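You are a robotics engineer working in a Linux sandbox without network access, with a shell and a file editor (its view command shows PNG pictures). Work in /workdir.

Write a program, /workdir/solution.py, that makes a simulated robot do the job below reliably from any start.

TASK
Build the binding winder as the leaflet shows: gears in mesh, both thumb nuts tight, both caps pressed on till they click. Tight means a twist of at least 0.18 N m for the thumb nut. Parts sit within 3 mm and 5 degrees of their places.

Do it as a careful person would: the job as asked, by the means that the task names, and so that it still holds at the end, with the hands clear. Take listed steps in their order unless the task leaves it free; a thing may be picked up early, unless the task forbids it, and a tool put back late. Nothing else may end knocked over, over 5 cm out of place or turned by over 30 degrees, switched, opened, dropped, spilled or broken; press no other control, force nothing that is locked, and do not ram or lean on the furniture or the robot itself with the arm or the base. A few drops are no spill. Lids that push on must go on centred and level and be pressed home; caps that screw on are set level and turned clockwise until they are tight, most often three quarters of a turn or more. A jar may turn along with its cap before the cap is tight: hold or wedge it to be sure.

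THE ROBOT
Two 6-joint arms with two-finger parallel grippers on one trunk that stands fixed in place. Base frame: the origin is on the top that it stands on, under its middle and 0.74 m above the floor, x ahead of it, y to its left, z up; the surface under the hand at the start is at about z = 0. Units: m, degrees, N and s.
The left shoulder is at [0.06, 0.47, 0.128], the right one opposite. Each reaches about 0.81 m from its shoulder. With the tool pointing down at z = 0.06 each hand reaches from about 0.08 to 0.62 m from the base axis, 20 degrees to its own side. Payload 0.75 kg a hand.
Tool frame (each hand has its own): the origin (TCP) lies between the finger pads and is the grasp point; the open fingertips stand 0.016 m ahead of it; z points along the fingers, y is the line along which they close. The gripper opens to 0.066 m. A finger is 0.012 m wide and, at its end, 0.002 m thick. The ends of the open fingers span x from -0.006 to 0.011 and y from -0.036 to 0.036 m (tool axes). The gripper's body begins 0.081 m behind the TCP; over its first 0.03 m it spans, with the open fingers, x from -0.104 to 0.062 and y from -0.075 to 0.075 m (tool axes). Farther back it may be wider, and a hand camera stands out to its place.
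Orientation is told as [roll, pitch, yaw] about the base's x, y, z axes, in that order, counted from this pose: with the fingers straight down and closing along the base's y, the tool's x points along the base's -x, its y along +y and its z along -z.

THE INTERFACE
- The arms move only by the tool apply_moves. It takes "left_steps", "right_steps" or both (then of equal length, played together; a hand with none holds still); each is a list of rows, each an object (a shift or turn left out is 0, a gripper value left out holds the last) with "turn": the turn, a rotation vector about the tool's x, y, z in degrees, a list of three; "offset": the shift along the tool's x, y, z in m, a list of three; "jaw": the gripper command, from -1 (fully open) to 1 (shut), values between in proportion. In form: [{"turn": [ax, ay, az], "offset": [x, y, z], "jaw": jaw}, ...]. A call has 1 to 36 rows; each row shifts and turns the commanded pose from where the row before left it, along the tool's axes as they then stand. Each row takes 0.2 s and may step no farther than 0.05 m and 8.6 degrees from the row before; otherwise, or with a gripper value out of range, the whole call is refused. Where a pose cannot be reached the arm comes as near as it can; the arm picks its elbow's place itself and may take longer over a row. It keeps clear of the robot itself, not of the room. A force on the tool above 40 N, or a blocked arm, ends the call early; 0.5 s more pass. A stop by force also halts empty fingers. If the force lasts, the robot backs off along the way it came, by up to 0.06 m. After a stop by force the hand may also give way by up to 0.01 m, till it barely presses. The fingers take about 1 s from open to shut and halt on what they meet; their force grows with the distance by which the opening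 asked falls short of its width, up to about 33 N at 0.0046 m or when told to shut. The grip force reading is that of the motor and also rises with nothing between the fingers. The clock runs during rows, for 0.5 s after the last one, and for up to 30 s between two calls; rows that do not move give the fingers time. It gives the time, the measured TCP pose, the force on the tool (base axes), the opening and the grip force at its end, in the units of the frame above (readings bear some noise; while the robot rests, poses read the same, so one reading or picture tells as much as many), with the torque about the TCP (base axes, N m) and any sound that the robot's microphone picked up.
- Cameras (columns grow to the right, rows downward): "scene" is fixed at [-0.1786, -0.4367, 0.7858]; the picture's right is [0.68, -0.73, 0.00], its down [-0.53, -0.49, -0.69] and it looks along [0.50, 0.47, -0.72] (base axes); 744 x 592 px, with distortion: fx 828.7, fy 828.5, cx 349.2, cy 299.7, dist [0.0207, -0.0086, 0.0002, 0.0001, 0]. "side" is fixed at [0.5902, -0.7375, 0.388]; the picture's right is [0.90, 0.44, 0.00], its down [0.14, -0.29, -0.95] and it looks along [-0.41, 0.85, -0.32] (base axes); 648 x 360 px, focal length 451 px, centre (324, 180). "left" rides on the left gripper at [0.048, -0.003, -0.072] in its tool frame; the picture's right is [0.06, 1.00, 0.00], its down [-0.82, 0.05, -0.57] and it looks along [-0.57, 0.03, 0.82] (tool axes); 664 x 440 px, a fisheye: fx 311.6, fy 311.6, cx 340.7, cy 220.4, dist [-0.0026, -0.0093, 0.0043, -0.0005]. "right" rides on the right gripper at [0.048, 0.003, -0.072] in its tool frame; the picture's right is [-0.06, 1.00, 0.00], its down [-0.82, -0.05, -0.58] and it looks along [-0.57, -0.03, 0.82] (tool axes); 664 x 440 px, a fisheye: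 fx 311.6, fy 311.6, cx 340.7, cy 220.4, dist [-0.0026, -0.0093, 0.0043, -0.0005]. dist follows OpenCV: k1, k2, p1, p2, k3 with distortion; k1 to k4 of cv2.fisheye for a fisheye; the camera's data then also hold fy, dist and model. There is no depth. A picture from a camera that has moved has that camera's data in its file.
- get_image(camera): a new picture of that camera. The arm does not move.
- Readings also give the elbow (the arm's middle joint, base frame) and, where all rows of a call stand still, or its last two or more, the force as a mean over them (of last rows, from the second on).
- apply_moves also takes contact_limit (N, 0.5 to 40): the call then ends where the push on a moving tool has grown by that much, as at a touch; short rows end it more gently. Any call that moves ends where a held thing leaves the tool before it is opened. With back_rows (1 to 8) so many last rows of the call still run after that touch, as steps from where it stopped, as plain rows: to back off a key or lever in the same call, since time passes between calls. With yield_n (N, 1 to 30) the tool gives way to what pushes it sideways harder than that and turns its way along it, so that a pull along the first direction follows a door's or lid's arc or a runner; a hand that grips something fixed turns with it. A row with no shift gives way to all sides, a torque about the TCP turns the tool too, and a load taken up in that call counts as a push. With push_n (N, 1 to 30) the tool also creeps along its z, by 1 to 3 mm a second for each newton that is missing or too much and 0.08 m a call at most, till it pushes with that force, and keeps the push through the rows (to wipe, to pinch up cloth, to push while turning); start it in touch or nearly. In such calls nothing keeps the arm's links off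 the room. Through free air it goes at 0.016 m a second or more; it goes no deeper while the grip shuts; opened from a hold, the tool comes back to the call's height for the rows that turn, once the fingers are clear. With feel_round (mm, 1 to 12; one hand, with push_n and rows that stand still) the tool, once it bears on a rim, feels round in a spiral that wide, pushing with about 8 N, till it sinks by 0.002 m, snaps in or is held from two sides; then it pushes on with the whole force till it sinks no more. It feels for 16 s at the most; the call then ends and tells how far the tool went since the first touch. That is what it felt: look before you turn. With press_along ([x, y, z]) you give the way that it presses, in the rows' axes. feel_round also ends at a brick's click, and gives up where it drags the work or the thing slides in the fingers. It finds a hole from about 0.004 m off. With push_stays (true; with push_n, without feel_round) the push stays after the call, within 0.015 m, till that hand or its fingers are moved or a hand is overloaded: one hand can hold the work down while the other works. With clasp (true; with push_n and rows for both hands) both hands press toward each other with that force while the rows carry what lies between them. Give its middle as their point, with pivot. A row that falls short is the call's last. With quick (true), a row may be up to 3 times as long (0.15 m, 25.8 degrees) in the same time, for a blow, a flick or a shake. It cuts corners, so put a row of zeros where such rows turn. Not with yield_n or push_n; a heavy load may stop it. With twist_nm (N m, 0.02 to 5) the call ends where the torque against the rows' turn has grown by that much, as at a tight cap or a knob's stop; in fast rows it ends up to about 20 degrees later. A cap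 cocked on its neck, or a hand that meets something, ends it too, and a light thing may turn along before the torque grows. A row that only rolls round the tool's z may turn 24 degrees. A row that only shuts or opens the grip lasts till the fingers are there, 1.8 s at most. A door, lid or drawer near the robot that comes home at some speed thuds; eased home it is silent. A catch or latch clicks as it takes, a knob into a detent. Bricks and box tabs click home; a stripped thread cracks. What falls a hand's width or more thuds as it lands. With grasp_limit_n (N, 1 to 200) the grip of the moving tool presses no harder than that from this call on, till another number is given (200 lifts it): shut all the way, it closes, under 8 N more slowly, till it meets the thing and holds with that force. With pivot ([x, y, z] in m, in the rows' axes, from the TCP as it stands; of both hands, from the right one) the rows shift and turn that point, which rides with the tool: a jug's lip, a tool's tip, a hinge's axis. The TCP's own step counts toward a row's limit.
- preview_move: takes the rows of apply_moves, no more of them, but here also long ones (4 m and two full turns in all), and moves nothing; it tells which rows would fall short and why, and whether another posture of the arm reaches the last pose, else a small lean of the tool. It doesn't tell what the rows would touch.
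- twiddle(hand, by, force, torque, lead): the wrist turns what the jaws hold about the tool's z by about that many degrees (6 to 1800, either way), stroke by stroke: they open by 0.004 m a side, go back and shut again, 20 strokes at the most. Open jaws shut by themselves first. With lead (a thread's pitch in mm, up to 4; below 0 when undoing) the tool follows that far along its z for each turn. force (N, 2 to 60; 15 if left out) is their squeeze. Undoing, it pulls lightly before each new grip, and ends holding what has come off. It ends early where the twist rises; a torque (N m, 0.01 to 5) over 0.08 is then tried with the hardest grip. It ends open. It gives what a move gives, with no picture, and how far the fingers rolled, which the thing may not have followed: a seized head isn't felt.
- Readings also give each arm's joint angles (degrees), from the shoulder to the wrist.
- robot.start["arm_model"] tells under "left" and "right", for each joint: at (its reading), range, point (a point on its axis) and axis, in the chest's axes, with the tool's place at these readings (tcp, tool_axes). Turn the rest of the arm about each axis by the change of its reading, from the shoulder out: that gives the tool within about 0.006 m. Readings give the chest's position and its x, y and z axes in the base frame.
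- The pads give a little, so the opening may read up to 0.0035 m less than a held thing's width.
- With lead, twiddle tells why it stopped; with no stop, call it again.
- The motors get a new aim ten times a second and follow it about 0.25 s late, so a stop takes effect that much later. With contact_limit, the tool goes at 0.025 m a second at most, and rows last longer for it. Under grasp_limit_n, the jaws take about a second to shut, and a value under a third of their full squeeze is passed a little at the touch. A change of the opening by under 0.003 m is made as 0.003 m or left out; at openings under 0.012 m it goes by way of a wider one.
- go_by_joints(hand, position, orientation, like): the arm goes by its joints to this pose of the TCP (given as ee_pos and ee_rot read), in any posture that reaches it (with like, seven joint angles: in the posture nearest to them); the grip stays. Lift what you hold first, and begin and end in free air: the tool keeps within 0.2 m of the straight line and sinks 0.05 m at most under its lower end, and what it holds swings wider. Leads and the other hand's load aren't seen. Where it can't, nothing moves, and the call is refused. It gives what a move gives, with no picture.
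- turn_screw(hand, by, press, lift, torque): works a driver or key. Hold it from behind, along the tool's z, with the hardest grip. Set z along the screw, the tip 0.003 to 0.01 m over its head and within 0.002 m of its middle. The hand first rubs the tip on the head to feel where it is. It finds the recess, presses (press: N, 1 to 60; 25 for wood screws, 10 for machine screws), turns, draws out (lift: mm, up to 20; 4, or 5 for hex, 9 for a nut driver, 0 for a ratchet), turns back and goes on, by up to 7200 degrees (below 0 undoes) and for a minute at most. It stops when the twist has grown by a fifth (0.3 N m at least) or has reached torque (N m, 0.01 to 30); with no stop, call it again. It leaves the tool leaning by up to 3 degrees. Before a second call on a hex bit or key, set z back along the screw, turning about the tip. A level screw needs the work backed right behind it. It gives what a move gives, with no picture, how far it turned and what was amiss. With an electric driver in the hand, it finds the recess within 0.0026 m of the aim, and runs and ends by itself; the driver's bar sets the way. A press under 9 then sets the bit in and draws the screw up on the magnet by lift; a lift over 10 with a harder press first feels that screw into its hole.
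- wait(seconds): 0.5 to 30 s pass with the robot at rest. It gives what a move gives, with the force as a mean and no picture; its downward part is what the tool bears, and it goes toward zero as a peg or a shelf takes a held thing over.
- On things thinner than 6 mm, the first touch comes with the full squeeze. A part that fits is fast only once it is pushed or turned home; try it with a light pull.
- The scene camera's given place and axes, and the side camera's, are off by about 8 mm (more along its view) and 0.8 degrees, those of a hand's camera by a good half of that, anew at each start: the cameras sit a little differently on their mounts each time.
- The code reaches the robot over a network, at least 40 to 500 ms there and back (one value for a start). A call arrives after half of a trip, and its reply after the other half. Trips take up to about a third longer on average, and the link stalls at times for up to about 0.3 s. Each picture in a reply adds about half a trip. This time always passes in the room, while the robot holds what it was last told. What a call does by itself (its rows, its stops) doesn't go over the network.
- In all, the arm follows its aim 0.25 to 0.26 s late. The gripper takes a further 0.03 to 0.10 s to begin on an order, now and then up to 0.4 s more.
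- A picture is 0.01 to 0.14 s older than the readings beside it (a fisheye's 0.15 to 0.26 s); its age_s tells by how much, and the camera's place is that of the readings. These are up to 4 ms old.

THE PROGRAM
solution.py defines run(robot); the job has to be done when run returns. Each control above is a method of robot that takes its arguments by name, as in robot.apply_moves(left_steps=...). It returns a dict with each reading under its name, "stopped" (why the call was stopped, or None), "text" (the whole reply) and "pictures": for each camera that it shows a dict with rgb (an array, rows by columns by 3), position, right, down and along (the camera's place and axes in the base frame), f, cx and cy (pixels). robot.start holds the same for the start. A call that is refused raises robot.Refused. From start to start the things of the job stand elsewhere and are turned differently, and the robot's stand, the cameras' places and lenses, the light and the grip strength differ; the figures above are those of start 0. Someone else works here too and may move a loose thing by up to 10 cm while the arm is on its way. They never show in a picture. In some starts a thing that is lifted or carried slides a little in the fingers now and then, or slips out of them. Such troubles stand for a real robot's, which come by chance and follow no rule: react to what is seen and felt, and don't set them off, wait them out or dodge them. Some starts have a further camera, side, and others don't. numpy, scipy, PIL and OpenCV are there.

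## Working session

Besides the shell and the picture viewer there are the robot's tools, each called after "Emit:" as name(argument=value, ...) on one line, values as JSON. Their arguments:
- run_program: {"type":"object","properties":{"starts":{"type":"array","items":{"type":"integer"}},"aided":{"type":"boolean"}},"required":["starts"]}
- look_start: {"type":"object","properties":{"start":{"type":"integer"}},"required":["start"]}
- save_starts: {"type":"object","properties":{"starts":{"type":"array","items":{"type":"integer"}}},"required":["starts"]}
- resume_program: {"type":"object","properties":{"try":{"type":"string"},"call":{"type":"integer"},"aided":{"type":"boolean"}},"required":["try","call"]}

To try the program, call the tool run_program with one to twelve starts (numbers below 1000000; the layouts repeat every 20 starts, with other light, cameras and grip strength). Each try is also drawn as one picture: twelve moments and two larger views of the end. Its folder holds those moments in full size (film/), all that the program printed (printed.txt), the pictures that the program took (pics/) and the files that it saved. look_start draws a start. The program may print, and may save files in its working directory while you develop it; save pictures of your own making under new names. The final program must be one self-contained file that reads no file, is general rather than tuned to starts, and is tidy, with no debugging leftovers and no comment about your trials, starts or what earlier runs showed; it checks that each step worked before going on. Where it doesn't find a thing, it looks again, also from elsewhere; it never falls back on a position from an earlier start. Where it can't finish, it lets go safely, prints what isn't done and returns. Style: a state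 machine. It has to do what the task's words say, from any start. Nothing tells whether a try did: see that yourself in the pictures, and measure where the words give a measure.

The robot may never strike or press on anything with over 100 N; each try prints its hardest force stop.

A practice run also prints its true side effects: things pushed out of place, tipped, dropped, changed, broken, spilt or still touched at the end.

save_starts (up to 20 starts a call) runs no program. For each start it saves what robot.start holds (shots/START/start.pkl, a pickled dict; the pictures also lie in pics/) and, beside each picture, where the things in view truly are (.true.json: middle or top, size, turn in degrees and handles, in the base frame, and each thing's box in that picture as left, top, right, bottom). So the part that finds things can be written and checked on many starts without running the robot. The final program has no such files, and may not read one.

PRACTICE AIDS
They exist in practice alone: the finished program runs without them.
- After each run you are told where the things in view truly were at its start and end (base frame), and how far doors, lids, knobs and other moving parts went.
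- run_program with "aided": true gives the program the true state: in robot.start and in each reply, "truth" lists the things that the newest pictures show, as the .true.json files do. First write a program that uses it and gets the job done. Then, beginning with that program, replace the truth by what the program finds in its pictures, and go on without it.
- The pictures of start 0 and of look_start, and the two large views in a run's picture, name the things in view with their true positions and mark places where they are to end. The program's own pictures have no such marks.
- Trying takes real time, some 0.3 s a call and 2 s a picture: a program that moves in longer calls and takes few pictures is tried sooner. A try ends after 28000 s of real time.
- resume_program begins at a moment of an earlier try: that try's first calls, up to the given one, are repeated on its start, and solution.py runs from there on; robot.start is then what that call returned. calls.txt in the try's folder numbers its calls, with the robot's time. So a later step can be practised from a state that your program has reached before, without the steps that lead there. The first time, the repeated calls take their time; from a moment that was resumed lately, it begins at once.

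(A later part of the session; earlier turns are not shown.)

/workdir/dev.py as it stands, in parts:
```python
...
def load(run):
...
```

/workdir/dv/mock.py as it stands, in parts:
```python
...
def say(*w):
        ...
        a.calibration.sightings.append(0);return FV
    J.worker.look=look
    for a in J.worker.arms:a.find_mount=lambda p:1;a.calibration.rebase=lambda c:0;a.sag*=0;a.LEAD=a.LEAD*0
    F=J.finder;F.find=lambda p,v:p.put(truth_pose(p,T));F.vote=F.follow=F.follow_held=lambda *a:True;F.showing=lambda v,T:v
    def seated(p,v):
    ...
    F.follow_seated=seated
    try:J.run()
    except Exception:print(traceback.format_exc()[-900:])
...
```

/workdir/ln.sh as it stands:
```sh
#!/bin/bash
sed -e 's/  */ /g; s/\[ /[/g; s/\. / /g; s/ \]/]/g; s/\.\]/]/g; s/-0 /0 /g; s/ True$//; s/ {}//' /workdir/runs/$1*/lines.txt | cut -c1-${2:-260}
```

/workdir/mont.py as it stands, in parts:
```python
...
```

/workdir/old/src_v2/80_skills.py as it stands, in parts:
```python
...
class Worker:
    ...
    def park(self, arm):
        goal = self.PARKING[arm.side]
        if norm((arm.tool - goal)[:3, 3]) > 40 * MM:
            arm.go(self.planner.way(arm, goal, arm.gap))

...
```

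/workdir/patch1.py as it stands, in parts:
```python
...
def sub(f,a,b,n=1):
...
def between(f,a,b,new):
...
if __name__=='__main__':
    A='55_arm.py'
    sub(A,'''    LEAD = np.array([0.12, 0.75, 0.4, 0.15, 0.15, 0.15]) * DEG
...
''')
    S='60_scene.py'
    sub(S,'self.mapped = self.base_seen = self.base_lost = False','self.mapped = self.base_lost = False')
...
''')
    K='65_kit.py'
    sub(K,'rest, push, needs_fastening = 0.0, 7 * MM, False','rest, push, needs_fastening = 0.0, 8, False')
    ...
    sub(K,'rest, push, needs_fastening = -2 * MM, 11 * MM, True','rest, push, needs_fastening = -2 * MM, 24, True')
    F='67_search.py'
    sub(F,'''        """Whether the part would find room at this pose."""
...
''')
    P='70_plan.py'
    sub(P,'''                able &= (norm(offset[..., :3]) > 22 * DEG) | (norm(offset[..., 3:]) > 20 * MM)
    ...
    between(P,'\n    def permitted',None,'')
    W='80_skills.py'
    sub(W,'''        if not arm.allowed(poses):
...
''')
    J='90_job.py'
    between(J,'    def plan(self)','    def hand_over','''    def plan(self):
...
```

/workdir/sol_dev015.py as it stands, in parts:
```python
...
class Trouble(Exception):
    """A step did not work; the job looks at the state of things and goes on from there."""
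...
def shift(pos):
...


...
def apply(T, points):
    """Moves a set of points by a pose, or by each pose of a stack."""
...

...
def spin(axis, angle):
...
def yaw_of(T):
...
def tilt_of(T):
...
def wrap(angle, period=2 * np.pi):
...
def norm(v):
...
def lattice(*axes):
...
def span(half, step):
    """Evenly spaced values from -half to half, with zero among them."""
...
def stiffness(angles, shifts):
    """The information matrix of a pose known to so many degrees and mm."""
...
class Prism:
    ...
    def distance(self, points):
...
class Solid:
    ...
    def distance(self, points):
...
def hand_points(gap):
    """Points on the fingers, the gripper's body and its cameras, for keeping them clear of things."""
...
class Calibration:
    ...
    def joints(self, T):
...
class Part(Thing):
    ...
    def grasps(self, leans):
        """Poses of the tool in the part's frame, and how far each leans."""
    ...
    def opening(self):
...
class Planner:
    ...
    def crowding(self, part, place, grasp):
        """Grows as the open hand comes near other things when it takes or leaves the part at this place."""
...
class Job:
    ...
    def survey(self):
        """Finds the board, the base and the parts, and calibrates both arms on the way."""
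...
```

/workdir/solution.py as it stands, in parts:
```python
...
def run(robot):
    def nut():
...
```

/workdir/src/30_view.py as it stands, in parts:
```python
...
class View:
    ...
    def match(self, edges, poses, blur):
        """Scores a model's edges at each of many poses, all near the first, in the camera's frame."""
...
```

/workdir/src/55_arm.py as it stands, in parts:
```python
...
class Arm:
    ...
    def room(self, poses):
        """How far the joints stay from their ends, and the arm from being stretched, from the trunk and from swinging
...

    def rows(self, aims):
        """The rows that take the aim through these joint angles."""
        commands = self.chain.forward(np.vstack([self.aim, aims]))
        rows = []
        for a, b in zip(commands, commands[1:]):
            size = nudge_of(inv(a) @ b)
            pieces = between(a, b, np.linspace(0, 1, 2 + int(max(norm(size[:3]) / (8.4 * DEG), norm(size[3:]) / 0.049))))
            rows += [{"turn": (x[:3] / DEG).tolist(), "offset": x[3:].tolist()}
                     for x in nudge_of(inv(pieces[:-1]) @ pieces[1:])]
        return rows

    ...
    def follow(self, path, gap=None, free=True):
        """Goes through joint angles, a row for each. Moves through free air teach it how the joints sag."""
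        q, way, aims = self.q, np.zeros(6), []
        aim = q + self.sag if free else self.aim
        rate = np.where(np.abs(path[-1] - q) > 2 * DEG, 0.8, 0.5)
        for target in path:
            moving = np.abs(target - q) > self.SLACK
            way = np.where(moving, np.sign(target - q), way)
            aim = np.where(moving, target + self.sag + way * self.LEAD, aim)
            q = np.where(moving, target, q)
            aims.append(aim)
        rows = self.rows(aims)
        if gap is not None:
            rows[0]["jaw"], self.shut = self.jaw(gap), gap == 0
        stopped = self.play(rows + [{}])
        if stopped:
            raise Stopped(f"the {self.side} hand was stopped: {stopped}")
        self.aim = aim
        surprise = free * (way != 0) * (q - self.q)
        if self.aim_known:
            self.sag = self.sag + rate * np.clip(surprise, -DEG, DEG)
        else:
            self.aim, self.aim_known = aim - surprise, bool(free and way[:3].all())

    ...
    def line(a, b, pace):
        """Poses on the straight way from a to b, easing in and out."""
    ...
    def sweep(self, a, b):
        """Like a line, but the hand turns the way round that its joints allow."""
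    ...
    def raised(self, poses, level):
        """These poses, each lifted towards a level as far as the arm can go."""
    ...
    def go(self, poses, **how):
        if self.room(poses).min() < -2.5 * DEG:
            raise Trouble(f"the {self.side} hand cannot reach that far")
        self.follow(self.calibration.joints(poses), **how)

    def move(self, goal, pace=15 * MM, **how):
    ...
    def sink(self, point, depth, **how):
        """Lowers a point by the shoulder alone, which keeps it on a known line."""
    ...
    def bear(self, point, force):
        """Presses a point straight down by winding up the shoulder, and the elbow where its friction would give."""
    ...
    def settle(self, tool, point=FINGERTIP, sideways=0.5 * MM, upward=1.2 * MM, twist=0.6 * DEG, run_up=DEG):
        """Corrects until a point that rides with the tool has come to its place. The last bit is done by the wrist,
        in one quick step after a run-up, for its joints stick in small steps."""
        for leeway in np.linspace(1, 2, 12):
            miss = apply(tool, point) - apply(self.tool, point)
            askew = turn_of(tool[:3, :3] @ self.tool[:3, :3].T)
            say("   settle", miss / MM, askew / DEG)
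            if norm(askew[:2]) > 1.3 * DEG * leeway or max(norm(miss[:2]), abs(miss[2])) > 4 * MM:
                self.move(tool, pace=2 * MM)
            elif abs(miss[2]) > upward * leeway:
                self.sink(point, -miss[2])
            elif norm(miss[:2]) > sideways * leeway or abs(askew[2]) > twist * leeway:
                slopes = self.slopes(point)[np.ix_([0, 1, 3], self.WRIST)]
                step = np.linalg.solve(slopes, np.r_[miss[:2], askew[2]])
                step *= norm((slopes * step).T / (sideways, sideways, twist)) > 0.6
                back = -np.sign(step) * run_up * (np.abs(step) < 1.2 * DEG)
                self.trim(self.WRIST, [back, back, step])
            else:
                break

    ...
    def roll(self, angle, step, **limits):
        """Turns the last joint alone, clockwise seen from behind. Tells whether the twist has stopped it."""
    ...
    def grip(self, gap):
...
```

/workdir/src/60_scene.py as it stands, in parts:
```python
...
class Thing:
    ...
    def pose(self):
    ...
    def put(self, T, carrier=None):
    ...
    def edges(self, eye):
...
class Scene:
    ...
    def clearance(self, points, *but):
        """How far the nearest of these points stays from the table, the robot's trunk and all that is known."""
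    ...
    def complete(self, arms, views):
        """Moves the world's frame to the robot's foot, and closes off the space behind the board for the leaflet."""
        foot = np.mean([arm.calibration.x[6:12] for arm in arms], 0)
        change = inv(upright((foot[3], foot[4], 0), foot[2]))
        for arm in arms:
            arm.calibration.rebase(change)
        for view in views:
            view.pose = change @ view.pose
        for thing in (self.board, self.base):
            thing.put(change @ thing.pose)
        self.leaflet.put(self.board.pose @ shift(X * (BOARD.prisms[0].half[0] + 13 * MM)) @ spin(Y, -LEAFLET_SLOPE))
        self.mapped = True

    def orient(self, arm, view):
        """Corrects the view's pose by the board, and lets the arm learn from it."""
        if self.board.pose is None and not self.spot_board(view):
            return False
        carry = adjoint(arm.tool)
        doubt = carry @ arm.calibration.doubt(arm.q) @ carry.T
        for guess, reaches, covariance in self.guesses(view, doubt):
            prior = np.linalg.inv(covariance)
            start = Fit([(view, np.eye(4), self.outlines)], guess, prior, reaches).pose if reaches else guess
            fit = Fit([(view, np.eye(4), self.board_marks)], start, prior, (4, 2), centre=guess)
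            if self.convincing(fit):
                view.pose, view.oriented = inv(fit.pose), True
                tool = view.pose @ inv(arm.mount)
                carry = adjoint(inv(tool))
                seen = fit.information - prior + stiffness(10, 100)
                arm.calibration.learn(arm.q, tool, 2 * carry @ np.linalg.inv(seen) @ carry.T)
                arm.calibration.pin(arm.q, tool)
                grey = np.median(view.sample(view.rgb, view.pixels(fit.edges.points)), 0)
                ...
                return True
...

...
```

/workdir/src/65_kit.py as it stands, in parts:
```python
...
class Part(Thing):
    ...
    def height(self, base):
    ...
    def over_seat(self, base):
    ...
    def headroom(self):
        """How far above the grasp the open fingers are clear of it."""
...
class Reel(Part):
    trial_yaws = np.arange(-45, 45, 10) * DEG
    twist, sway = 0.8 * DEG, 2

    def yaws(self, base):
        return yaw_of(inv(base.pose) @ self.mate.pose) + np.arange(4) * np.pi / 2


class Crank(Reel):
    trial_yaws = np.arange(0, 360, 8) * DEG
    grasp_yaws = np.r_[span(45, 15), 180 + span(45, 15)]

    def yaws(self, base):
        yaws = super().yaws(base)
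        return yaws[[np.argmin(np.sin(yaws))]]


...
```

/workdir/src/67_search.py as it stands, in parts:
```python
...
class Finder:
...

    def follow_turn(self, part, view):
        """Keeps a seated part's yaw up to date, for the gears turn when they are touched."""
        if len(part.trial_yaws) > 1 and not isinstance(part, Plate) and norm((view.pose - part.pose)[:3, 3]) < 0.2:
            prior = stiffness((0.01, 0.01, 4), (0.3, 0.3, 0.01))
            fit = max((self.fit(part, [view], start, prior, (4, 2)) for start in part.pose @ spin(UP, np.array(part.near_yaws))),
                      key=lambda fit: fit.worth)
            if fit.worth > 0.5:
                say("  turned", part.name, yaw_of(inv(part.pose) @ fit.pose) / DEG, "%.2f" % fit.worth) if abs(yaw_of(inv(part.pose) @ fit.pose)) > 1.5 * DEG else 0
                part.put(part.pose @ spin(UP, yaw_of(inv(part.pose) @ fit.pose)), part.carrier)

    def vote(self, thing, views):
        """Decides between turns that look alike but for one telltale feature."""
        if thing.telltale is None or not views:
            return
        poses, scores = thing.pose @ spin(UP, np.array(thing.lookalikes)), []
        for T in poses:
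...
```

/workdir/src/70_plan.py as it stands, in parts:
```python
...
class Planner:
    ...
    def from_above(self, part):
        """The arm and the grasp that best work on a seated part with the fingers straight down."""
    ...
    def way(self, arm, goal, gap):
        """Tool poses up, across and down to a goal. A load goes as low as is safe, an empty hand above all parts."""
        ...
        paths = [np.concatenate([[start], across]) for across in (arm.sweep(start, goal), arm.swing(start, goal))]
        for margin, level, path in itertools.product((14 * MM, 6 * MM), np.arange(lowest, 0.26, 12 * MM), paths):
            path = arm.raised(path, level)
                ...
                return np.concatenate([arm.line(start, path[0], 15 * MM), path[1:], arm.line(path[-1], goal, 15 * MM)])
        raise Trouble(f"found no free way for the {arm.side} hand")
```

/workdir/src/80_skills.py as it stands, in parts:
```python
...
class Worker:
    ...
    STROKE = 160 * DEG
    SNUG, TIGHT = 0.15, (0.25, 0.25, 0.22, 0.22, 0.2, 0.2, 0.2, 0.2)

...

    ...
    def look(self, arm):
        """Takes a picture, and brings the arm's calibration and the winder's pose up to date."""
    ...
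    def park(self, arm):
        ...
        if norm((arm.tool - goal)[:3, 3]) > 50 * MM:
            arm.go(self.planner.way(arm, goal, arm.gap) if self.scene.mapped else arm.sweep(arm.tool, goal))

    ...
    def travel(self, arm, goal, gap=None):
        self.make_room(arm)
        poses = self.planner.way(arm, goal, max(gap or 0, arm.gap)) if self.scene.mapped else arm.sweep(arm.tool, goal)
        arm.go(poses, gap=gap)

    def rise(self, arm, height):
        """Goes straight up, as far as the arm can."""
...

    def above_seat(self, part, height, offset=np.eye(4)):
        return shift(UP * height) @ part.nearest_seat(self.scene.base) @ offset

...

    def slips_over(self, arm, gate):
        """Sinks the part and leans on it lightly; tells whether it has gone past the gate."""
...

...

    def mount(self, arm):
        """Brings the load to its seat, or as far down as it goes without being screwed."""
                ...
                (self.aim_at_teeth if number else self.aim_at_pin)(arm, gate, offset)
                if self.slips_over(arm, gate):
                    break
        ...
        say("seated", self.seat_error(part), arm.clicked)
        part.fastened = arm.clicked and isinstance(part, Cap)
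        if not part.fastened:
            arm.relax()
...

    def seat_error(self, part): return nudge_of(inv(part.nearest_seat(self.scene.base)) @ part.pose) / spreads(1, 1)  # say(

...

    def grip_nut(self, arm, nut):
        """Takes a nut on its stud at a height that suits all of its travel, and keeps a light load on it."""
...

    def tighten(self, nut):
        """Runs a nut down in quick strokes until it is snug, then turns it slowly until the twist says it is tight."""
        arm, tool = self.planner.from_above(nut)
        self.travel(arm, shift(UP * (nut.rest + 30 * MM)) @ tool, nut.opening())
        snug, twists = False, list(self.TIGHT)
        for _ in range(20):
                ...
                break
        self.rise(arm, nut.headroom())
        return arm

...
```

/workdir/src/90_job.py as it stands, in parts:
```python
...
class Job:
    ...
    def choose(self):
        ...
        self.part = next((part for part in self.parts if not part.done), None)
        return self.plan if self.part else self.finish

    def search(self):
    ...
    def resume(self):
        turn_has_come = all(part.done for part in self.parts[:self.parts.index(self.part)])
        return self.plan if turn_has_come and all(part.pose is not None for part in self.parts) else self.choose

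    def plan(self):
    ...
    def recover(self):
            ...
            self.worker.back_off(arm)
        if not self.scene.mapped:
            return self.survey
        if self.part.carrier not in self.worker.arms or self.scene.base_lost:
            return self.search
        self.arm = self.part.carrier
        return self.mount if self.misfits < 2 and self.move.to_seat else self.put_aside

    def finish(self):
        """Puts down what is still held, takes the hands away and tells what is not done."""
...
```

```bash
cd /workdir; for k in 40 41 44; do ./ln.sh 015_start$k 100 | grep -E "== mount|aimed|bear|gate|meshing" | sed 's/== mount/\n##/; s/^[0-9]* //; s/aimed/\n A/; s/meshing/\n M/;s/ bear/b/' | tr '\n' '~' | sed 's/~~/\n/g; s/~/ /g' ; done | cut -c1-200 | head -120
```

```text
 ## large gear 77.3
 A [0.9 -0.3 -0.3 -0.1 0.5 24.4] bear [-0.7 -0.8 22.3] bear [-0.2 -1 19.9] gate 22.2 [0.5 -0.2 -0.4 -0.4 -1.2 17.7] PASS
## middle gear 140.4
 A [0 -0.1 0.1 0 0.1 32] gate 28.2 [-0.4 0.6 0.2 -0.8 -0.3 25.5] PASS
 M [-0.1 0.1 0.1 -1.1 0.1 12.1] bear [-0.5 0.5 10.5] gate 10.0 [-0.3 0.6 0.1 -1.3 -0.1 7.2] PASS
## small gear 194.5
 A [0 0.6 0.3 0.7 -0.4 25.3] gate 22.2 [0.3 1.2 0.3 0 -0.2 18.8] PASS
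 M [0.2 0.1 0 0.6 -0.2 12.7] gate 10.0 [0.3 0.6 0.2 0.4 -0.3 7.1] PASS
## bridge plate 248.4
 A [-0.4 -0.2 -0.3 -0.3 -0.5 21.6] gate 18.0 [0.4 -0.2 0 0.5 1 14.9] PASS
## thumb nut 297.1
 A [-0.2 0.3 -0.1 0.3 -0.1 12.6] bear [0 -0.6 8.6] gate 9.8 [-0.7 0.9 -0.1 -0.2 -0.6 5.6] PASS
## thumb nut 499.0
 A [0 -0.8 -0.5 0.2 -0.9 13.2] bear [1.1 -0.7 10.2] bear [1.3 -1 10.2] gate 9.8 [0.5 -0.8 -0.7 1.7 -1.2 10.2] MISS
 A [-0.3 0.8 0.9 -0.1 -0.4 12.1] bear [0.7 -1.5 9.8] bear [0.8 -1.7 9.8] gate 9.8 [-0.4 1 1 0.9 -1.8 9.8] MISS
 A [0.2 0 -0.1 1.1 0.3 13.8] gate 9.8 [1.2 0.8 0.1 0.9 0.8 6.3] PASS
## reel 741.1
 A [0.6 -0.2 -0.1 0.6 0.2 27.6] bear [1.8 0 25.4] bear [1.6 0.1 25.4] gate 24.0 [0.7 -0.3 0 1.6 0.1 25.3] MISS
 A [-0.5 -0.1 0.2 0.1 -0.2 27.6] bear [1.3 -0.9 24.2] bear [1.4 -0.9 24.1] gate 24.0 [-0.5 0.1 0.2 1.5 -0.9 24.1] MISS
 A [-0.3 -0.3 0 1 0.1 27.4] bear [2.2 -0.1 24] bear [2.2 -0.1 24] gate 24.0 [-0.2 0 0 2.2 -0.1 23.9] MISS
 A [0.2 0.3 0.3 -0.8 0.4 26.9] bear [-1.1 0 23.9] bear [-1.1 0 23.8] gate 24.0 [0.4 0.8 0.3 -0.8 -0.1 23.8] MISS
 A [-0.2 -0.3 0.4 -0.2 -1 27.3] bear [-0.4 -1.4 23.6] bear [-0.3 -1.4 23.6] gate 24.0 [-0.2 0.4 0.4 -0.1 -1.5 23.6] MISS
 A [0.7 -0.1 0.2 0.6 0.2 28.1] gate 24.0 [1.2 0.6 0.2 0.2 0.9 20.7] PASS
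## crank 864.6
 A [0.4 0.5 -0.5 0.3 0.7 15] bear [0.5 0.3 12.9] gate 13.8 [0.1 0 -0.4 0.6 -0.7 9.9] PASS
## crank cap 920.7
 A [0.9 -1.2 0.3 0.2 0.6 7.8] bear [-0.1 0 6.2] gate 6.9 [0.7 -0.9 0.3 -0.8 -0.7 4.5] PASS
## reel cap 983.4
 A [0 -0.2 -0.3 -0.1 0 11.2] gate 6.9 [0.7 1.1 -0.2 -1.3 1 2.6] PASS  ## large gear 196.9
 A [0.2 0.1 -0.3 0.2 0.3 25.1] gate 22.2 [-0.4 0.4 -0.2 0 -0.3 18.3] PASS
## middle gear 241.9
 A [-0.1 -0.3 0 0.8 -0.7 30.2] bear [0 -1.8 28.2] bear [-0.8 0.4 26.8] gate 28.2 [0.4 0.2 0.1 -0.3 0.5 23.1] PASS
 M [0 -0.1 0 -0.6 0.2 14.4] bear [-0.5 0.1 9] gate 10.0 [0.5 0.3 0 -0.5 0.3 7.1] PASS
## small gear 304.0
 A [0 0 0.2 0.1 -0.5 26.1] gate 22.2 [0.5 0.3 0.2 -0.4 -0.2 19.4] PASS
 M [0 -0.1 0.2 -0.6 0.4 12.2] bear [-0.6 0.3 8.2] gate 10.0 [0.3 0.2 0.2 -0.4 0.4 7.4] PASS
## bridge plate 352.6
 A [0.1 -0.3 -0.1 -0.2 0.1 20.9] gate 18.0 [0.6 0 -0.1 -0.1 0.2 14.7] PASS
## thumb nut 396.6
 A [-0.5 -0.4 -1 -0.1 0.9 14] gate 9.8 [-1.2 -0.2 -0.8 -0.1 0.2 7.1] PASS
## thumb nut 619.6
 A [0.2 -0.1 0 0.8 0.1 12.3] gate 9.8 [0.4 0.7 0 0 0.1 7] PASS
## reel 826.1
 A [0.2 0.2 0.1 0.4 0.1 26.7] gate 24.0 [-0.4 1.1 0.2 -0.4 -0.4 19.1] PASS
## crank 874.0
 A [0.2 -0.1 0.3 0 -0.1 15.6] bear [-0.8 1 13.1] gate 13.8 [-0.1 -0.5 0.2 1 -0.5 8.9] PASS
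## crank cap 917.9
 A [0.2 0 0 0.3 0.4 10.4] bear [0.6 0.7 8.3] bear [0.8 0.8 8.2] gate 6.9 [0 0.1 0.1 0.8 1 8.1] MISS
 A [-0.1 0.5 0 0 -0.2 10.8] bear [-0.6 0.6 7.2] gate 6.9 [-0.4 1 -0.1 -0.9 -0.2 3] PASS
## reel cap 983.6
 A [0.7 0.5 0.6 -0.2 0.2 10.6] bear [1 -0.7 6.9] bear [1 -0.7 6.9] gate 6.9 [0.7 0.7 0.6 1.2 -0.7 6.7] MISS
 A [0.1 0.1 0.2 0.2 -0.1 10.1] gate 6.9 [0.4 1.1 0.2 -0.3 -0.1 2] PASS  ## large gear 83.1
 A [-0.2 0.1 -0.3 -0.2 0.9 25.7] gate 22.2 [-0.4 -0.5 -0.3 0.2 0 19.6] PASS
## middle gear 142.2
 A [-0.1 0 0.1 0.8 -0.5 31.4] bear [0.8 -0.4 28.6] gate 28.2 [0.3 0.6 0.1 0.1 0.2 24.3] PASS
 M [-0.1 -0.2 -0.1 0.3 -0.2 13.6] bear [0.2 0 8.2] gate 10.0 [0.4 0.6 0.1 0 0.1 5.6] PASS
## small gear 217.1
 A [0.1 0.2 0.5 0.4 0.3 25.2] bear [-0.3 0.1 21.6] gate 22.2 [0 1 0.4 -0.2 0 19.5] PASS
 M [0 0.1 -0.2 0.1 0.1 13.6] bear [0.6 -0.1 7.8] gate 10.0 [0 0.8 0.3 -0.2 0.2 5] PASS
## bridge plate 275.4
 A [-0.1 -0.3 0.2 0.5 -0.2 20] gate 18.0 [-0.1 0.2 0 -0.8 -0.5 15.1] PASS
## thumb nut 369.3
 A [-0.7 0.2 0 0 -0.9 13.5] bear [-1 -0.8 11] bear [-1.1 -1 10.7] gate 9.8 [-0.7 0.6 0.1 -1 -0.9 10.7] MISS
 A [0 0.2 0.2 -0.6 0 11.8] bear [0.2 1 10] bear [1 1.2 8] gate 9.8 [0.4 -0.1 0.3 0.8 1.2 6.7] PASS
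## thumb nut 616.3
 A [-0.1 -0.3 -0.4 0.7 -0.6 13] gate 9.8 [0.3 0.2 -0.3 0.4 -0.6 6.6] PASS
## reel 833.7
 A [0.3 0.4 -0.2 -0.1 -0.5 26.7] bear [-1.3 -0.7 24.3] bear [-1.1 -0.6 24.2] gate 24.0 [0.1 1 -0.1 -1 -0.7 24.2] MISS
 A [0.3 -0.2 -0.1 0.3 -0.4 27.7] gate 24.0 [0.3 0.5 -0.1 0.3 0.6 21.4] PASS
## crank 903.4
 A [-0.2 -0.2 -0.3 0.3 0.1 16.7] bear [-1.1 -0.2 14.3] bear [-0.7 -0.4 14.2] gate 13.8 [-0.2 0.1 -0.3 -0.8 -0.3 14.2] MISS
 A [-0.2 -0.4 -0.1 1.1 0.3 15] bear [0.9 -0.3 11.8] gate 13.8 [-0.4 -0.8 0 1.1 -0.3 10.7] PASS
## crank cap 984.3
 A [0.2 0.6 0.1 1.2 2.6 11] bear [0.8 1.9 7.8] bear [1 2 7.8] gate 6.9 [-0.1 0.8 0.1 1.1 2.2 7.7] MISS
 A [-0.4 0 -0.1 0 -0.2 11] bear [1.1 0.8 8] bear [1.1 0.7 7.8] gate 6.9 [-0.5 -0.1 -0.1 1.1 1 7.7] MISS
 A [-0.2 -0.4 -0.2 1 -0.2 9.4] bear [1.2 0 7.6] bear [1.4 0.1 7.5] gate 6.9 [-0.4 -0.3 -0.2 1.6 0.4 7.5] MISS
 A [0.2 -0.1 0.3 -0.1 0.6 11.2] bear [0.6 2.1 7.7] bear [1.3 3.1 7.6] gate 6.9 [0.2 -0.1 0.4 2.6 4.4 7.7] MISS
 A [-0.6 0.1 -0.2 0.1 -0.6 11.6] gate 6.9 [-1 0.7 -0.2 -0.4 -0.5 4.4] PASS
## reel cap 1131.5
 A [0.8 1.1 -0.1 0.4 -0.4 11] bear [-0.1 0 5.4] gate 6.9 [1.5 2.4 0 -0.7 0.1 3] PASS 
```

```bash
cd /workdir; ./ln.sh 015_start43 170 | awk '$1>=488 && $1<=560' | grep -v settle | head -50; cat > t.py <<'E'
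from dev import *
c=kit()[7]
g,l=c.grasps(c.leans)
H=hand_points(c.opening())
out={}
for G_,ll in zip(g,l):
    d=min(c.solid.distance(apply(shift(UP*u*MM)@G_,H)).min() for u in (0,5,12,25,35))
    out.setdefault(round(ll/DEG),[]).append(round(d/MM))
print(np.array(c.grasp_yaws))
for k,v in out.items():print(k,v)
E
python3 t.py
```

```text
488 lower 0.6 8 [-0.1 0 0.5] [-3.4 6.7 11.7]
488 seated [0 0.1 0 -0.1 0 0.5] False
490 turned large gear -2.0 0.52
490 turned small gear -10.0 0.52
490 held 0.84 0.79 p1.0 [0 0 0.1] [0 0 -0]
493 == check reel 1067.8
494 on pin 0:0.84 24:0.28 p1.0
494 check [-0.2 0 9.9 0.2 -0.5 0.1] False
494 == choose reel 1067.8
494 == plan crank 1067.8
494 right True lean 25.0 at [542.3 -219.2 4] 18.0 yaw -129.9 -46.0
494 == pick crank 1067.8
498 follow 0.83 1.0 125 [0.6 1.2 -0.1 -4.6 0.3 2.1]
498 TROUBLE the crank is not where it was
498 == recover crank 1084.2
501 == search crank 1090.0
512 candidate [547.4 -219.6 2.8] 16.6 0.93 0.81 0
512 candidate [549.4 -221.1 0.2] 17.9 0.92 0.81 0
512 candidate [545.8 -217.9 5.4] 14.0 0.92 0.83 0
515 candidate [547.4 -219.6 2.8] 16.6 0.93 0.81 0
515 candidate [549.4 -221.1 0.2] 17.9 0.92 0.81 0
515 candidate [545.8 -217.9 5.4] 14.0 0.92 0.83 0
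517 candidate [547.4 -219.6 2.8] 16.6 0.93 0.81 0
517 candidate [549.4 -221.1 0.2] 17.9 0.92 0.81 0
517 candidate [545.8 -217.9 5.4] 14.0 0.92 0.83 0
520 candidate [547.4 -219.6 2.8] 16.6 0.93 0.81 0
520 candidate [549.4 -221.1 0.2] 17.9 0.92 0.81 0
520 candidate [545.8 -217.9 5.4] 14.0 0.92 0.83 0
522 candidate [547.4 -219.6 2.8] 16.6 0.93 0.82 1
522 candidate [549.4 -221.1 0.2] 17.9 0.92 0.82 1
522 candidate [545.8 -217.9 5.4] 14.0 0.92 0.81 1
522 == resume crank 1168.2
522 == plan crank 1168.2
522 right True lean 35.0 at [546.9 -218.9 3.6] 16.3 yaw 49.8 134.0
522 == pick crank 1168.2
524 follow 0.77 1.0 133 [0.5 1 0.1 -0.2 0.2 0.2]
526 base 0.73 62 [0.7 3.3 -2.7]
526 follow 0.27 1.0 144 [2.3 -0.5 3.6 3.6 -3.8 0.2]
526 TROUBLE the crank is not where it was
526 == recover crank 1179.3
529 == search crank 1185.0
531 base 0.74 267 [-0.6 -3.5 3]
531 candidate [548.6 -215.6 0.1] 0.0 0.65 0.61 0
531 candidate [543 -218 7.9] 7.0 0.64 0.60 0
531 candidate [543.4 -217.8 6.5] 10.0 0.60 0.58 0
533 candidate [548.6 -215.6 0.1] 0.0 0.65 0.55 1
533 candidate [543 -218 7.9] 7.0 0.64 0.84 1
533 candidate [543.4 -217.8 6.5] 10.0 0.60 0.70 1
533 candidate [547.5 -226 1.6] 19.6 0.60 0.36 1
533 == resume crank 1197.0
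[-45 -30 -15   0  15  30  45 135 150 165 180 195 210 225]
0 [4, 8, 8, 8, 8, 8, 4, 3, 8, 8, 8, 8, 8, 3]
15 [-1, 1, 8, 8, 8, 1, -1, 3, 8, 8, 8, 8, 8, 3]
-15 [4, 8, 8, 8, 8, 8, 4, 2, 5, 8, 8, 8, 5, 2]
25 [-2, -4, 5, 8, 5, -4, -2, 4, 8, 8, 8, 8, 8, 4]
-25 [4, 8, 8, 8, 8, 8, 4, -1, 0, 7, 8, 7, 0, -1]
35 [-4, -7, 4, 7, 4, -7, -4, 5, 7, 7, 7, 7, 7, 5]
-35 [5, 7, 7, 7, 7, 7, 5, -2, -6, 5, 7, 5, -6, -2]
```

```bash
cd /workdir; cp -r src src_run015; cat > patch2.py <<'E'
from patch1 import sub,between
A='55_arm.py'
sub(A,'''    def rows(self, aims):''','''    def allows(self, poses, slack=2 * DEG):
        """Whether the arm may pass through these poses; out of a bad place it may go by any way that is no worse."""
        return self.room(poses).min() > min(self.room(self.tool), 0) - slack

    def rows(self, aims):''')
sub(A,'''        if self.room(poses).min() < -2.5 * DEG:
''','''        if not self.allows(poses, 2.5 * DEG):
''')
sub(A,'''        q, way, aims = self.q, np.zeros(6), []
        aim = q + self.sag if free else self.aim
''','''        q, aim, way, aims = self.q, self.q + self.sag, np.zeros(6), []
''')
sub(A,'''            if norm(askew[:2]) > 1.3 * DEG * leeway or max(norm(miss[:2]), abs(miss[2])) > 4 * MM:
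                self.move(tool, pace=2 * MM)
''','''            if miss[2] < -6 * MM and norm(miss[:2]) > 2.5 * MM * leeway:
                self.move(shift(-UP * miss[2]) @ tool, pace=2 * MM)
            elif norm(askew[:2]) > 1.3 * DEG * leeway or max(norm(miss[:2]), abs(miss[2])) > 4 * MM:
                self.move(tool, pace=2 * MM)
                if apply(self.tool, point)[2] > apply(tool, point)[2] + 7 * MM:
                    raise Trouble(f"something is in the way of the {self.side} hand")
''')
S='60_scene.py'
sub(S,'''        self.leaflet.put(self.board.pose @''','''        self.count_cells(views)
        self.leaflet.put(self.board.pose @''')
sub(S,'''    def orient(self, arm, view):''','''    def count_cells(self, views):
        """Slides the board by whole cells of its grid to where the views show its rims."""
        offsets = lattice(span(60, 20), span(60, 20), (0,)) * MM
        guesses = self.board.pose @ shift(offsets[np.argsort(norm(offsets))])
        scores = sum(view.match(BOARD.edges(apply(inv(guesses[0]), view.pose[:3, 3])), inv(view.pose) @ guesses, 1.5)
                     for view in views)
        say("cells", offsets[np.argsort(norm(offsets))][np.argmax(scores)] / MM, np.sort(scores)[-3:] * 10)
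        self.board.put(guesses[np.argmax(scores)])

    def orient(self, arm, view):''')
K='65_kit.py'
sub(K,'''    twist, sway = 0.8 * DEG, 2

    def yaws(self, base):
        return yaw_of(inv(base.pose) @ self.mate.pose) + np.arange(4) * np.pi / 2
''','''    twist, sway = 0.8 * DEG, 2

    def yaws(self, base):
        return yaw_of(inv(base.pose) @ self.mate.pose) + np.arange(4) * np.pi / 2

    def offsets(self, gate):
        return spin(UP, np.array([0, 0, 0, 0, 4, -4, 8, -8, 0, 0]) * DEG) @ super().offsets(gate)
''')
sub(K,'''    grasp_yaws = np.r_[span(45, 15), 180 + span(45, 15)]

    def yaws(self, base):
        yaws = super().yaws(base)
        return yaws[[np.argmin(np.sin(yaws))]]
''','''    heading = -np.pi / 2

    def yaws(self, base):
        yaws = super().yaws(base)
        return yaws[[np.argmax(np.cos(yaws - self.heading))]]

    def grasps(self, leans):
        """Only those that keep the hand clear of its arm and its knob."""
        grasps, leans = super().grasps(leans)
        hands = [apply(shift(UP * up * MM) @ grasps, hand_points(self.opening())) for up in range(0, 36, 6)]
        clear = self.solid.distance(np.array(hands)).min((0, 2)) > 4.5 * MM
        return grasps[clear], leans[clear]
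''')
F='67_search.py'
between(F,'    def follow_turn','    def vote','''    def follow_turn(self, part, view):
        """Keeps a seated part's yaw up to date, for the gears turn when they are touched. Tells whether it shows."""
        if len(part.trial_yaws) == 1 or isinstance(part, Plate) or norm((view.pose - part.pose)[:3, 3]) > 0.2:
            return False
        prior = stiffness((0.01, 0.01, 4), (0.3, 0.3, 0.01))
        fits = [self.fit(part, [view], start, prior, (4, 2)) for start in part.pose @ spin(UP, np.array(part.near_yaws))]
        fits[0].worth += 0.04
        fit = max(fits, key=lambda fit: fit.worth)
        shows = fit.worth > 0.5 and np.linalg.inv(fit.information)[2, 2] < DEG ** 2
        if shows:
            say("  turned", part.name, yaw_of(inv(part.pose) @ fit.pose) / DEG, "%.2f" % fit.worth) if abs(yaw_of(inv(part.pose) @ fit.pose)) > 1.5 * DEG else 0
            part.put(part.pose @ spin(UP, yaw_of(inv(part.pose) @ fit.pose)), part.carrier)
        return shows

''')
P='70_plan.py'
between(P,'        for margin, level, path in','        raise Trouble(f"found no free way','''        if not self.scene.mapped:
            return next(filter(arm.allows, paths), paths[0])[1:]
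        for margin, level, path in itertools.product((14 * MM, 6 * MM), np.arange(lowest, 0.26, 12 * MM), paths):
            path = arm.raised(path, level)
            dense = np.linspace(apply(path[:-1], points), apply(path[1:], points), 3)
            if arm.allows(path) and self.scene.clearance(dense, load) > margin:
                return np.concatenate([arm.line(start, path[0], 15 * MM), path[1:], arm.line(path[-1], goal, 15 * MM)])
''')
W='80_skills.py'
sub(W,'arm.go(self.planner.way(arm, goal, arm.gap) if self.scene.mapped else arm.sweep(arm.tool, goal))','arm.go(self.planner.way(arm, goal, arm.gap))')
sub(W,'''        poses = self.planner.way(arm, goal, max(gap or 0, arm.gap)) if self.scene.mapped else arm.sweep(arm.tool, goal)
        arm.go(poses, gap=gap)
''','''        arm.go(self.planner.way(arm, goal, max(gap or 0, arm.gap)), gap=gap)
''')
sub(W,'''    def above_seat(''','''    def inspect(self, gear):
        """Looks from close above at how a seated gear's square is turned."""
        arm, tool = self.planner.from_above(gear)
        self.travel(arm, shift(UP * gear.headroom()) @ tool, WIDE_OPEN)
        view = self.look(arm)
        self.finder.vote(gear, [view])
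        shows = self.finder.follow_turn(gear, view)
        say("inspect", shows, yaw_of(gear.pose) / DEG)
        return arm

    def above_seat(''')
between(W,'    def slips_over','    def mount','''    def slips_over(self, arm, gate, offset):
        """Sinks the part and, unless it has strayed, leans on it lightly; tells whether it has gone past the gate."""
        part, base = arm.load, self.scene.base
        foot = part.local[:3, 3]

        def past():
            return arm.clicked or part.height(base) < gate - 2.4 * MM
        arm.sink(foot, part.height(base) - gate + 3 * MM, free=False)
        for force in (3, 6):
            astray = norm((part.pose - self.above_seat(part, gate, offset))[:2, 3]) > 1.1 * MM
            if past() or astray and part.height(base) > gate - 0.8 * MM:
                break
            say("  bear", self.seat_error(part)[3:])
            arm.bear(foot, force)
        say("gate", gate / MM, self.seat_error(part), "PASS" if past() and part.over_seat(base) else "MISS")
        return past() and part.over_seat(base)

''')
sub(W,'if self.slips_over(arm, gate):','if self.slips_over(arm, gate, offset):')
sub(W,'''        part.fastened = arm.clicked and isinstance(part, Cap)
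''','''        if isinstance(part, Crank):
            self.point_crank(arm)
        part.fastened = arm.clicked and isinstance(part, Cap)
''')
sub(W,'''    def seat_error(''','''    def point_crank(self, arm):
        """Turns the seated crank, and the gears with it, to point as in the leaflet."""
        crank = arm.load
        off = wrap(crank.heading - yaw_of(inv(self.scene.base.pose) @ crank.pose))
        if abs(off) > 2 * DEG and crank.height(self.scene.base) < 3 * MM:
            arm.move(crank.pose @ spin(UP, off) @ inv(crank.local), free=False)
            crank.mate.put(crank.mate.pose @ spin(UP, off), self.scene.base)

    def seat_error(''')
between(W,'        snug, twists = False','        self.rise(arm, nut.headroom())','''        snug, twists, proofs = False, list(self.TIGHT), 0
        for _ in range(20):
            arm.roll((-25 * DEG if snug else -self.STROKE) - arm.rolled, 23 * DEG)
            self.grip_nut(arm, nut)
            begun = arm.q[5]  # say(
            if snug:
                twist = twists.pop(0)
                stopped = arm.roll(50 * DEG, 1.5 * DEG, twist_nm=twist)
                say("slow", (arm.q[5] - begun) / DEG, arm.twist * 100, arm.gap / MM, stopped)
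                if stopped:
                    arm.roll(5 * DEG, DEG)
                    say("final", (arm.q[5] - begun) / DEG, arm.twist * 100)
                proofs += stopped + (arm.twist > twist)
                nut.fastened, snug = proofs > 1, proofs or len(twists) % 3
            else:
                snug = arm.roll(self.STROKE - arm.rolled, 15 * DEG, twist_nm=self.SNUG)
                say("stroke", (arm.q[5] - begun) / DEG, arm.twist * 100, arm.gap / MM, snug, (apply(arm.tool, nut.pinch) - apply(self.scene.base.pose, nut.seat)) / MM)
            arm.grip(nut.opening())
            if nut.fastened or not twists:
                break
''')
sub(W,'(0.25, 0.25, 0.22, 0.22, 0.2, 0.2, 0.2, 0.2)','(0.25,) * 3 + (0.23,) * 3 + (0.21,) * 3')
sub(W,'''then turns it slowly until the twist says it is tight."""''','''then turns it slowly until it has twice borne a twist that
        makes it tight."""''')
J='90_job.py'
sub(J,'''        return self.plan if self.part else self.finish
''','''        return self.prepare if self.part else self.finish
''')
sub(J,'''        return self.plan if turn_has_come and all(part.pose is not None for part in self.parts) else self.choose
''','''        return self.prepare if turn_has_come and all(part.pose is not None for part in self.parts) else self.choose

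    def prepare(self):
        """A reel or a crank in the hand hides the square that it goes on, so the square is looked at first."""
        if isinstance(self.part, Reel):
            self.arm = self.worker.inspect(self.part.mate)
        return self.plan
''')
E
python3 patch2.py && grep -n "def spread" -A4 src/30_view.py | head -3; grep -n "\.spread(" src/*.py; grep -n "def distance" -B1 -A8 src/20_shapes.py; sed -i 's/F.vote=F.follow=F.follow_held=/F.vote=F.follow=F.follow_held=F.follow_turn=/' dv/mock.py; sed -i 's/^    J.worker.look=look/    J.worker.look=look;S.count_cells=lambda v:0/' dv/mock.py; cp dv/mock.py t.py; time python3 t.py "range(20)"
```

```text
184:    def spread(self, point=(0, 0, 0)):
185-        """How unsure the place of one of the model's points is."""
186-        lever = np.c_[np.cross(np.eye(3), point).T, np.eye(3)]
27-
28:    def distance(self, points):
29-        aside = self.outside((points - self.at)[..., :2])
30-        above = np.maximum(points[..., 2] - self.z1, self.z0 - points[..., 2])
31-        return np.hypot(np.maximum(aside, 0), np.maximum(above, 0)) + np.minimum(np.maximum(aside, above), 0)
32-
33-    def edges(self, eye):
34-        """Points on the edges that face the eye: place, tangent, way out, and whether on the outline."""
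35-        out = []
36-        side = -self.normals if self.hole else self.normals
--
167-
168:    def distance(self, points):
169-        return np.min([prism.distance(points) for prism in self.prisms if not prism.hole], 0)
170-
171-    def hides(self, points, eye):
172-        hidden = np.zeros(len(points), bool)
173-        for prism in self.prisms:
174-            if not prism.hole:
175-                hidden |= prism.crossed(points, eye)
176-        return hidden
The winder is built.
0 r0 l25 l15 l10 r0 l0 l0 r0 r0 l0 clock 754 calls 374 cpu 3
The winder is built.
1 r15 l15 l0 l0 r0 l0 l0 r15 r15 l0 clock 750 calls 372 cpu 3
The winder is built.
2 r0 l25 l15 l10 r0 l0 l0 r0 r0 l0 clock 754 calls 374 cpu 3
plan: found no way to bring the crank to its place
plan: found no way to bring the crank to its place
plan: found no way to bring the crank to its place
plan: found no way to bring the crank to its place
plan: found no way to bring the crank to its place
plan: found no way to bring the crank to its place
plan: found no way to bring the crank to its place
plan: found no way to bring the crank to its place
plan: found no way to bring the crank to its place
Not done: crank, crank cap, reel cap
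3 r0 l0 l0 l10 r0 l0 l0 [TROUBLE found no way to bring the crank to its place] [TROUBLE found no way to bring the crank to its place] [TROUBLE found no way to bring the crank to its place] [TROUBLE found no way to bring the crank to its place] [TROUBLE found no way to bring the crank to its place] [TROUBLE found no way to bring the crank to its place] [TROUBLE found no way to bring the crank to its place] [TROUBLE found no way to bring the crank to its place] [TROUBLE found no way to bring the crank to its place] clock 808 calls 376 cpu 7
The winder is built.
4 r15 l15 l0 l10 l15 l0 l0 r0 r0 l0 clock 774 calls 375 cpu 3
The winder is built.
5 r15 l25 l0 l10 r0 l0 l0 r0 r0 l0 clock 762 calls 374 cpu 3
The winder is built.
6 r15 l0 l0 l10 r0 l0 l0 r0 r0 l0 clock 760 calls 377 cpu 3
The winder is built.
7 r0 l15 l0 l10 r0 l0 l0 r0 r0 l0 clock 749 calls 372 cpu 3
The winder is built.
8 r0 l15 l0 l10 r0 l0 l0 r0 l15 l0 clock 752 calls 374 cpu 3
The winder is built.
9 r15 l0 l15 l10 r0 l0 l0 r0 l0 l0 clock 770 calls 376 cpu 3
The winder is built.
10 l15 l0 l0 l0 r0 l0 l0 r15 r15 l0 clock 754 calls 374 cpu 3
The winder is built.
11 r0 l15 l0 l10 r0 l0 l0 r0 r0 l0 clock 755 calls 374 cpu 3
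The winder is built.
12 l15 l15 l15 l10 r0 l0 l0 r0 r0 l0 clock 763 calls 376 cpu 3
The winder is built.
13 r0 l15 l0 l10 r0 l0 l0 r0 r0 l0 clock 748 calls 375 cpu 3
The winder is built.
14 r0 l15 l0 l10 r0 l0 l0 r0 r0 l0 clock 766 calls 375 cpu 3
The winder is built.
15 r0 l0 l15 l10 r15 l0 l0 r0 r0 l0 clock 765 calls 374 cpu 3
The winder is built.
16 r0 l15 l15 l10 r0 l0 l0 r0 r0 l0 clock 749 calls 373 cpu 3
The winder is built.
17 r15 l15 l0 l10 r0 l0 l0 r0 r0 l0 clock 757 calls 375 cpu 3
The winder is built.
18 l15 l15 l0 l10 r0 l0 l0 r0 r0 l0 clock 755 calls 372 cpu 3
The winder is built.
19 r0 l15 l0 l10 l15 l0 l0 r0 r0 l0 clock 757 calls 372 cpu 3
real	1m4.825s
user	1m4.709s
sys	0m0.300s
```

```bash
cd /workdir; python3 - <<'E'
s=open('dv/mock.py').read()
i=s.index("    try:J.run()")
s=s[:i]+'''    J.survey();c=J.parts[7];P=J.planner;print(c.pose[:3,3],yaw_of(c.pose)/DEG,tilt_of(c.pose)/DEG,c.pose[:3,2],[t for t in T if t['name']=='crank'][0])
    g,l=c.grasps(c.leans);print(len(g))
    for arm in J.worker.arms[1:]:
      for G_,ll in zip(g,l):
        tool=c.pose@G_;room=arm.room(tool)/DEG
        hand=apply(tool,hand_points(c.opening()))
        if room>-10:print('yaw %.0f lean %.0f room %.0f up %.0f crowd %.1f'%(yaw_of(G_@pose(FINGERS_DOWN))/DEG,ll/DEG,room,arm.room(shift(c.pose[:3,2]*c.headroom())@tool)/DEG,P.crowding(c,c.pose,G_)),np.array([S.clearance(hand+c.pose[:3,2]*u*MM,c) for u in (3,12,25,45)])/MM,arm.calibration.joints(tool)/DEG,c.headroom())
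'''
open('t.py','w').write(s)
E
python3 t.py "[3]"
```

```text
[ 0.54 -0.22  0.  ] -172.00000000004937 16.999999999999574 [0.29 0.   0.96] {'name': 'crank', 'centre': [0.523, -0.225, 0.029], 'size': [0.066, 0.025, 0.04], 'yaw': -172.0, 'tilt': 17, 'foot_top_z': [0.0, 0.058], 'box': [540, 345, 568, 371]}
62
yaw 0 lean 0 room 3 up -57 crowd inf [-7.4  -4.92 -2.45 -0.85] [  24.72   61.11   30.15    7.23  104.1  -162.51] 0.0493
yaw 0 lean 15 room 10 up 10 crowd inf [-4.49 -3.07 -1.22  2.22] [  26.4    43.53   62.06    2.88   75.38 -162.09] 0.0493
yaw 0 lean 25 room 13 up 12 crowd inf [-3.48 -1.17 -1.17  3.83] [  27.77   36.3    75.71   -0.74   59.49 -159.43] 0.0493
yaw 0 lean 35 room 18 up 16 crowd inf [-1.41 -1.1  -0.7   4.79] [  29.32   30.92   87.1    -6.52   44.37 -154.05] 0.0493
yaw 15 lean 0 room -6 up -57 crowd inf [ -8.    -8.02 -11.61 -12.88] [  24.64   61.04   30.3     7.22  104.03 -177.59] 0.0493
yaw 15 lean 15 room -7 up -7 crowd inf [-6.02 -6.02 -2.71  2.8 ] [  24.8    42.96   63.37    6.85   74.14 -179.28] 0.0493
yaw 15 lean 25 room -8 up -7 crowd inf [-0.94  0.63  3.58  8.79] [  25.04   35.52   77.51    7.11   57.46 -179.9 ] 0.0493
yaw 30 lean 0 room 3 up -57 crowd inf [-13.7  -11.22 -14.65 -11.28] [ 24.57  61.09  30.24   7.22 104.06 167.33] 0.0493
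yaw 150 lean 0 room -3 up -57 crowd inf [-14.46 -11.98 -11.78 -10.97] [ 24.44  64.48  23.8    7.31 107.16  47.61] 0.0493
yaw 150 lean -15 room 18 up 11 crowd inf [-14.22 -14.04 -13.57  -8.06] [28.55 48.99 52.01 -3.41 84.37 50.17] 0.0493
yaw 165 lean 0 room -4 up -57 crowd inf [-14.6  -13.4  -14.89 -13.47] [ 24.5   64.92  22.95   7.34 107.58  32.72] 0.0493
yaw 165 lean -15 room 21 up 17 crowd inf [-9.67 -7.58 -5.14 -0.78] [27.49 46.47 56.59 -0.61 79.68 34.3 ] 0.0493
yaw 165 lean -25 room 27 up 27 crowd inf [-6.78 -5.29 -3.35  0.09] [29.79 39.55 69.58 -7.05 65.72 38.91] 0.0493
yaw 165 lean -35 room 33 up 34 crowd inf [-4.42 -3.57 -2.09  0.04] [ 32.3   34.5   80.26 -16.03  53.3   46.9 ] 0.0493
yaw -180 lean 0 room -5 up -57 crowd inf [ -9.5   -7.14  -6.78 -11.73] [ 24.57  65.22  22.35   7.36 107.87  17.83] 0.0493
yaw -180 lean -15 room 22 up 21 crowd inf [-13.86 -11.38  -7.8   -2.29] [26.2  44.94 59.46  2.89 76.66 17.77] 0.0493
yaw -180 lean -25 room 30 up 30 crowd inf [-13.1  -13.1  -10.82  -5.31] [27.54 37.35 73.61 -0.66 60.62 20.29] 0.0493
yaw -180 lean -35 room 35 up 37 crowd inf [-1.57 -0.98 -0.08  5.41] [29.06 31.68 85.33 -6.24 45.44 25.43] 0.0493
yaw -165 lean 0 room -5 up -57 crowd inf [-11.82 -14.3  -12.12  -8.24] [ 24.65  65.34  22.09   7.37 108.     2.93] 0.0493
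yaw -165 lean -15 room 23 up 21 crowd inf [ -3.47  -2.44  -5.96 -11.48] [24.78 44.4  60.69  6.81 75.46  0.86] 0.0493
yaw -165 lean -25 room 30 up 31 crowd inf [-6.46 -3.98 -0.4   0.92] [25.   36.6  75.35  7.03 58.63  0.22] 0.0493
yaw -165 lean -35 room 36 up 38 crowd inf [-0.35  2.13  5.15 10.37] [25.33 30.75 87.52  7.6  42.33 -0.44] 0.0493
yaw -150 lean 0 room -5 up -57 crowd inf [-12.01 -14.49 -13.34 -12.99] [ 24.72  65.27  22.21   7.38 107.94 -12.  ] 0.0493
yaw -150 lean -15 room 22 up 21 crowd inf [-14.2  -11.72  -8.13 -10.81] [ 23.35  44.83  60.29  10.73  76.15 -16.02] 0.0493
yaw -30 lean 0 room 2 up -57 crowd inf [-12.8  -14.03 -12.25 -14.62] [  24.85   61.59   29.21    7.26  104.55 -132.32] 0.0493
yaw -15 lean 0 room 3 up -57 crowd inf [-14.08 -13.91 -13.26  -7.75] [  24.79   61.3    29.78    7.25  104.28 -147.41] 0.0493
yaw -15 lean 15 room 22 up 20 crowd inf [-7.72 -6.58 -3.87 -0.56] [  27.85   45.17   58.99   -0.65   78.5  -145.32] 0.0493
yaw -15 lean 25 room 28 up 29 crowd inf [-6.65 -4.17 -3.37  0.2 ] [  30.19   38.59   71.51   -7.2    64.72 -140.52] 0.0493
```

```bash
cd /workdir; cat > t.py <<'E'
import json
for k in range(20):
    T={}
    for c in('left','right','side','scene'):
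        try:
            for t in json.load(open(f'shots/{k}/pics/000_{c}.true.json'))['things']:T[t['name']]=t
        except FileNotFoundError: pass
    l=T.get('winder leaflet');b=T['grey project board']
    print(k,l and (l['centre'],l['size'],l['yaw'],l['tilt'],l['foot_top_z']),b['centre'],b['yaw'])
E
python3 t.py
```

```text
0 ([0.629, 0.033, 0.133], [0.42, 0.193, 0.265], -91.0, 0, [0.0, 0.265]) [0.35, 0.05, 0.012] -90.0
1 ([0.625, 0.1, 0.133], [0.42, 0.193, 0.265], -90.0, 0, [0.0, 0.265]) [0.35, 0.1, 0.012] -90.0
2 ([0.625, 0.05, 0.133], [0.42, 0.193, 0.265], -90.0, 0, [0.0, 0.265]) [0.35, 0.05, 0.012] -90.0
3 ([0.625, 0.05, 0.133], [0.42, 0.193, 0.265], -90.0, 0, [0.0, 0.265]) [0.35, 0.05, 0.012] -90.0
4 ([0.623, 0.056, 0.133], [0.42, 0.193, 0.265], -90.0, 0, [0.0, 0.265]) [0.35, 0.05, 0.012] -90.0
5 ([0.631, 0.053, 0.133], [0.42, 0.193, 0.265], -90.0, 0, [0.0, 0.265]) [0.35, 0.05, 0.012] -90.0
6 ([0.627, 0.031, 0.133], [0.42, 0.193, 0.265], -89.0, 0, [0.0, 0.265]) [0.35, 0.05, 0.012] -90.0
7 ([0.625, 0.05, 0.133], [0.42, 0.193, 0.265], -90.0, 0, [0.0, 0.265]) [0.35, 0.05, 0.012] -90.0
8 ([0.625, 0.032, 0.133], [0.42, 0.193, 0.265], -90.0, 0, [0.0, 0.265]) [0.35, 0.05, 0.012] -90.0
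9 ([0.625, 0.05, 0.133], [0.42, 0.193, 0.265], -90.0, 0, [0.0, 0.265]) [0.35, 0.05, 0.012] -90.0
10 ([0.628, 0.111, 0.133], [0.42, 0.193, 0.265], -89.0, 0, [0.0, 0.265]) [0.35, 0.1, 0.012] -90.0
11 ([0.629, 0.045, 0.133], [0.42, 0.193, 0.265], -91.0, 0, [0.0, 0.265]) [0.35, 0.05, 0.012] -90.0
12 ([0.625, 0.05, 0.133], [0.42, 0.193, 0.265], -90.0, 0, [0.0, 0.265]) [0.35, 0.05, 0.012] -90.0
13 ([0.629, 0.028, 0.133], [0.42, 0.193, 0.265], -89.0, 0, [0.0, 0.265]) [0.35, 0.05, 0.012] -90.0
14 ([0.625, 0.05, 0.133], [0.42, 0.193, 0.265], -90.0, 0, [0.0, 0.265]) [0.35, 0.05, 0.012] -90.0
15 ([0.625, 0.05, 0.133], [0.42, 0.193, 0.265], -90.0, 0, [0.0, 0.265]) [0.35, 0.05, 0.012] -90.0
16 ([0.623, 0.026, 0.133], [0.42, 0.193, 0.265], -90.0, 0, [0.0, 0.265]) [0.35, 0.05, 0.012] -90.0
17 ([0.625, 0.05, 0.133], [0.42, 0.193, 0.265], -90.0, 0, [0.0, 0.265]) [0.35, 0.05, 0.012] -90.0
18 ([0.63, 0.012, 0.133], [0.42, 0.193, 0.265], -89.0, 0, [0.0, 0.265]) [0.35, 0.05, 0.012] -90.0
19 ([0.625, 0.05, 0.133], [0.42, 0.193, 0.265], -90.0, 0, [0.0, 0.265]) [0.35, 0.05, 0.012] -90.0
```

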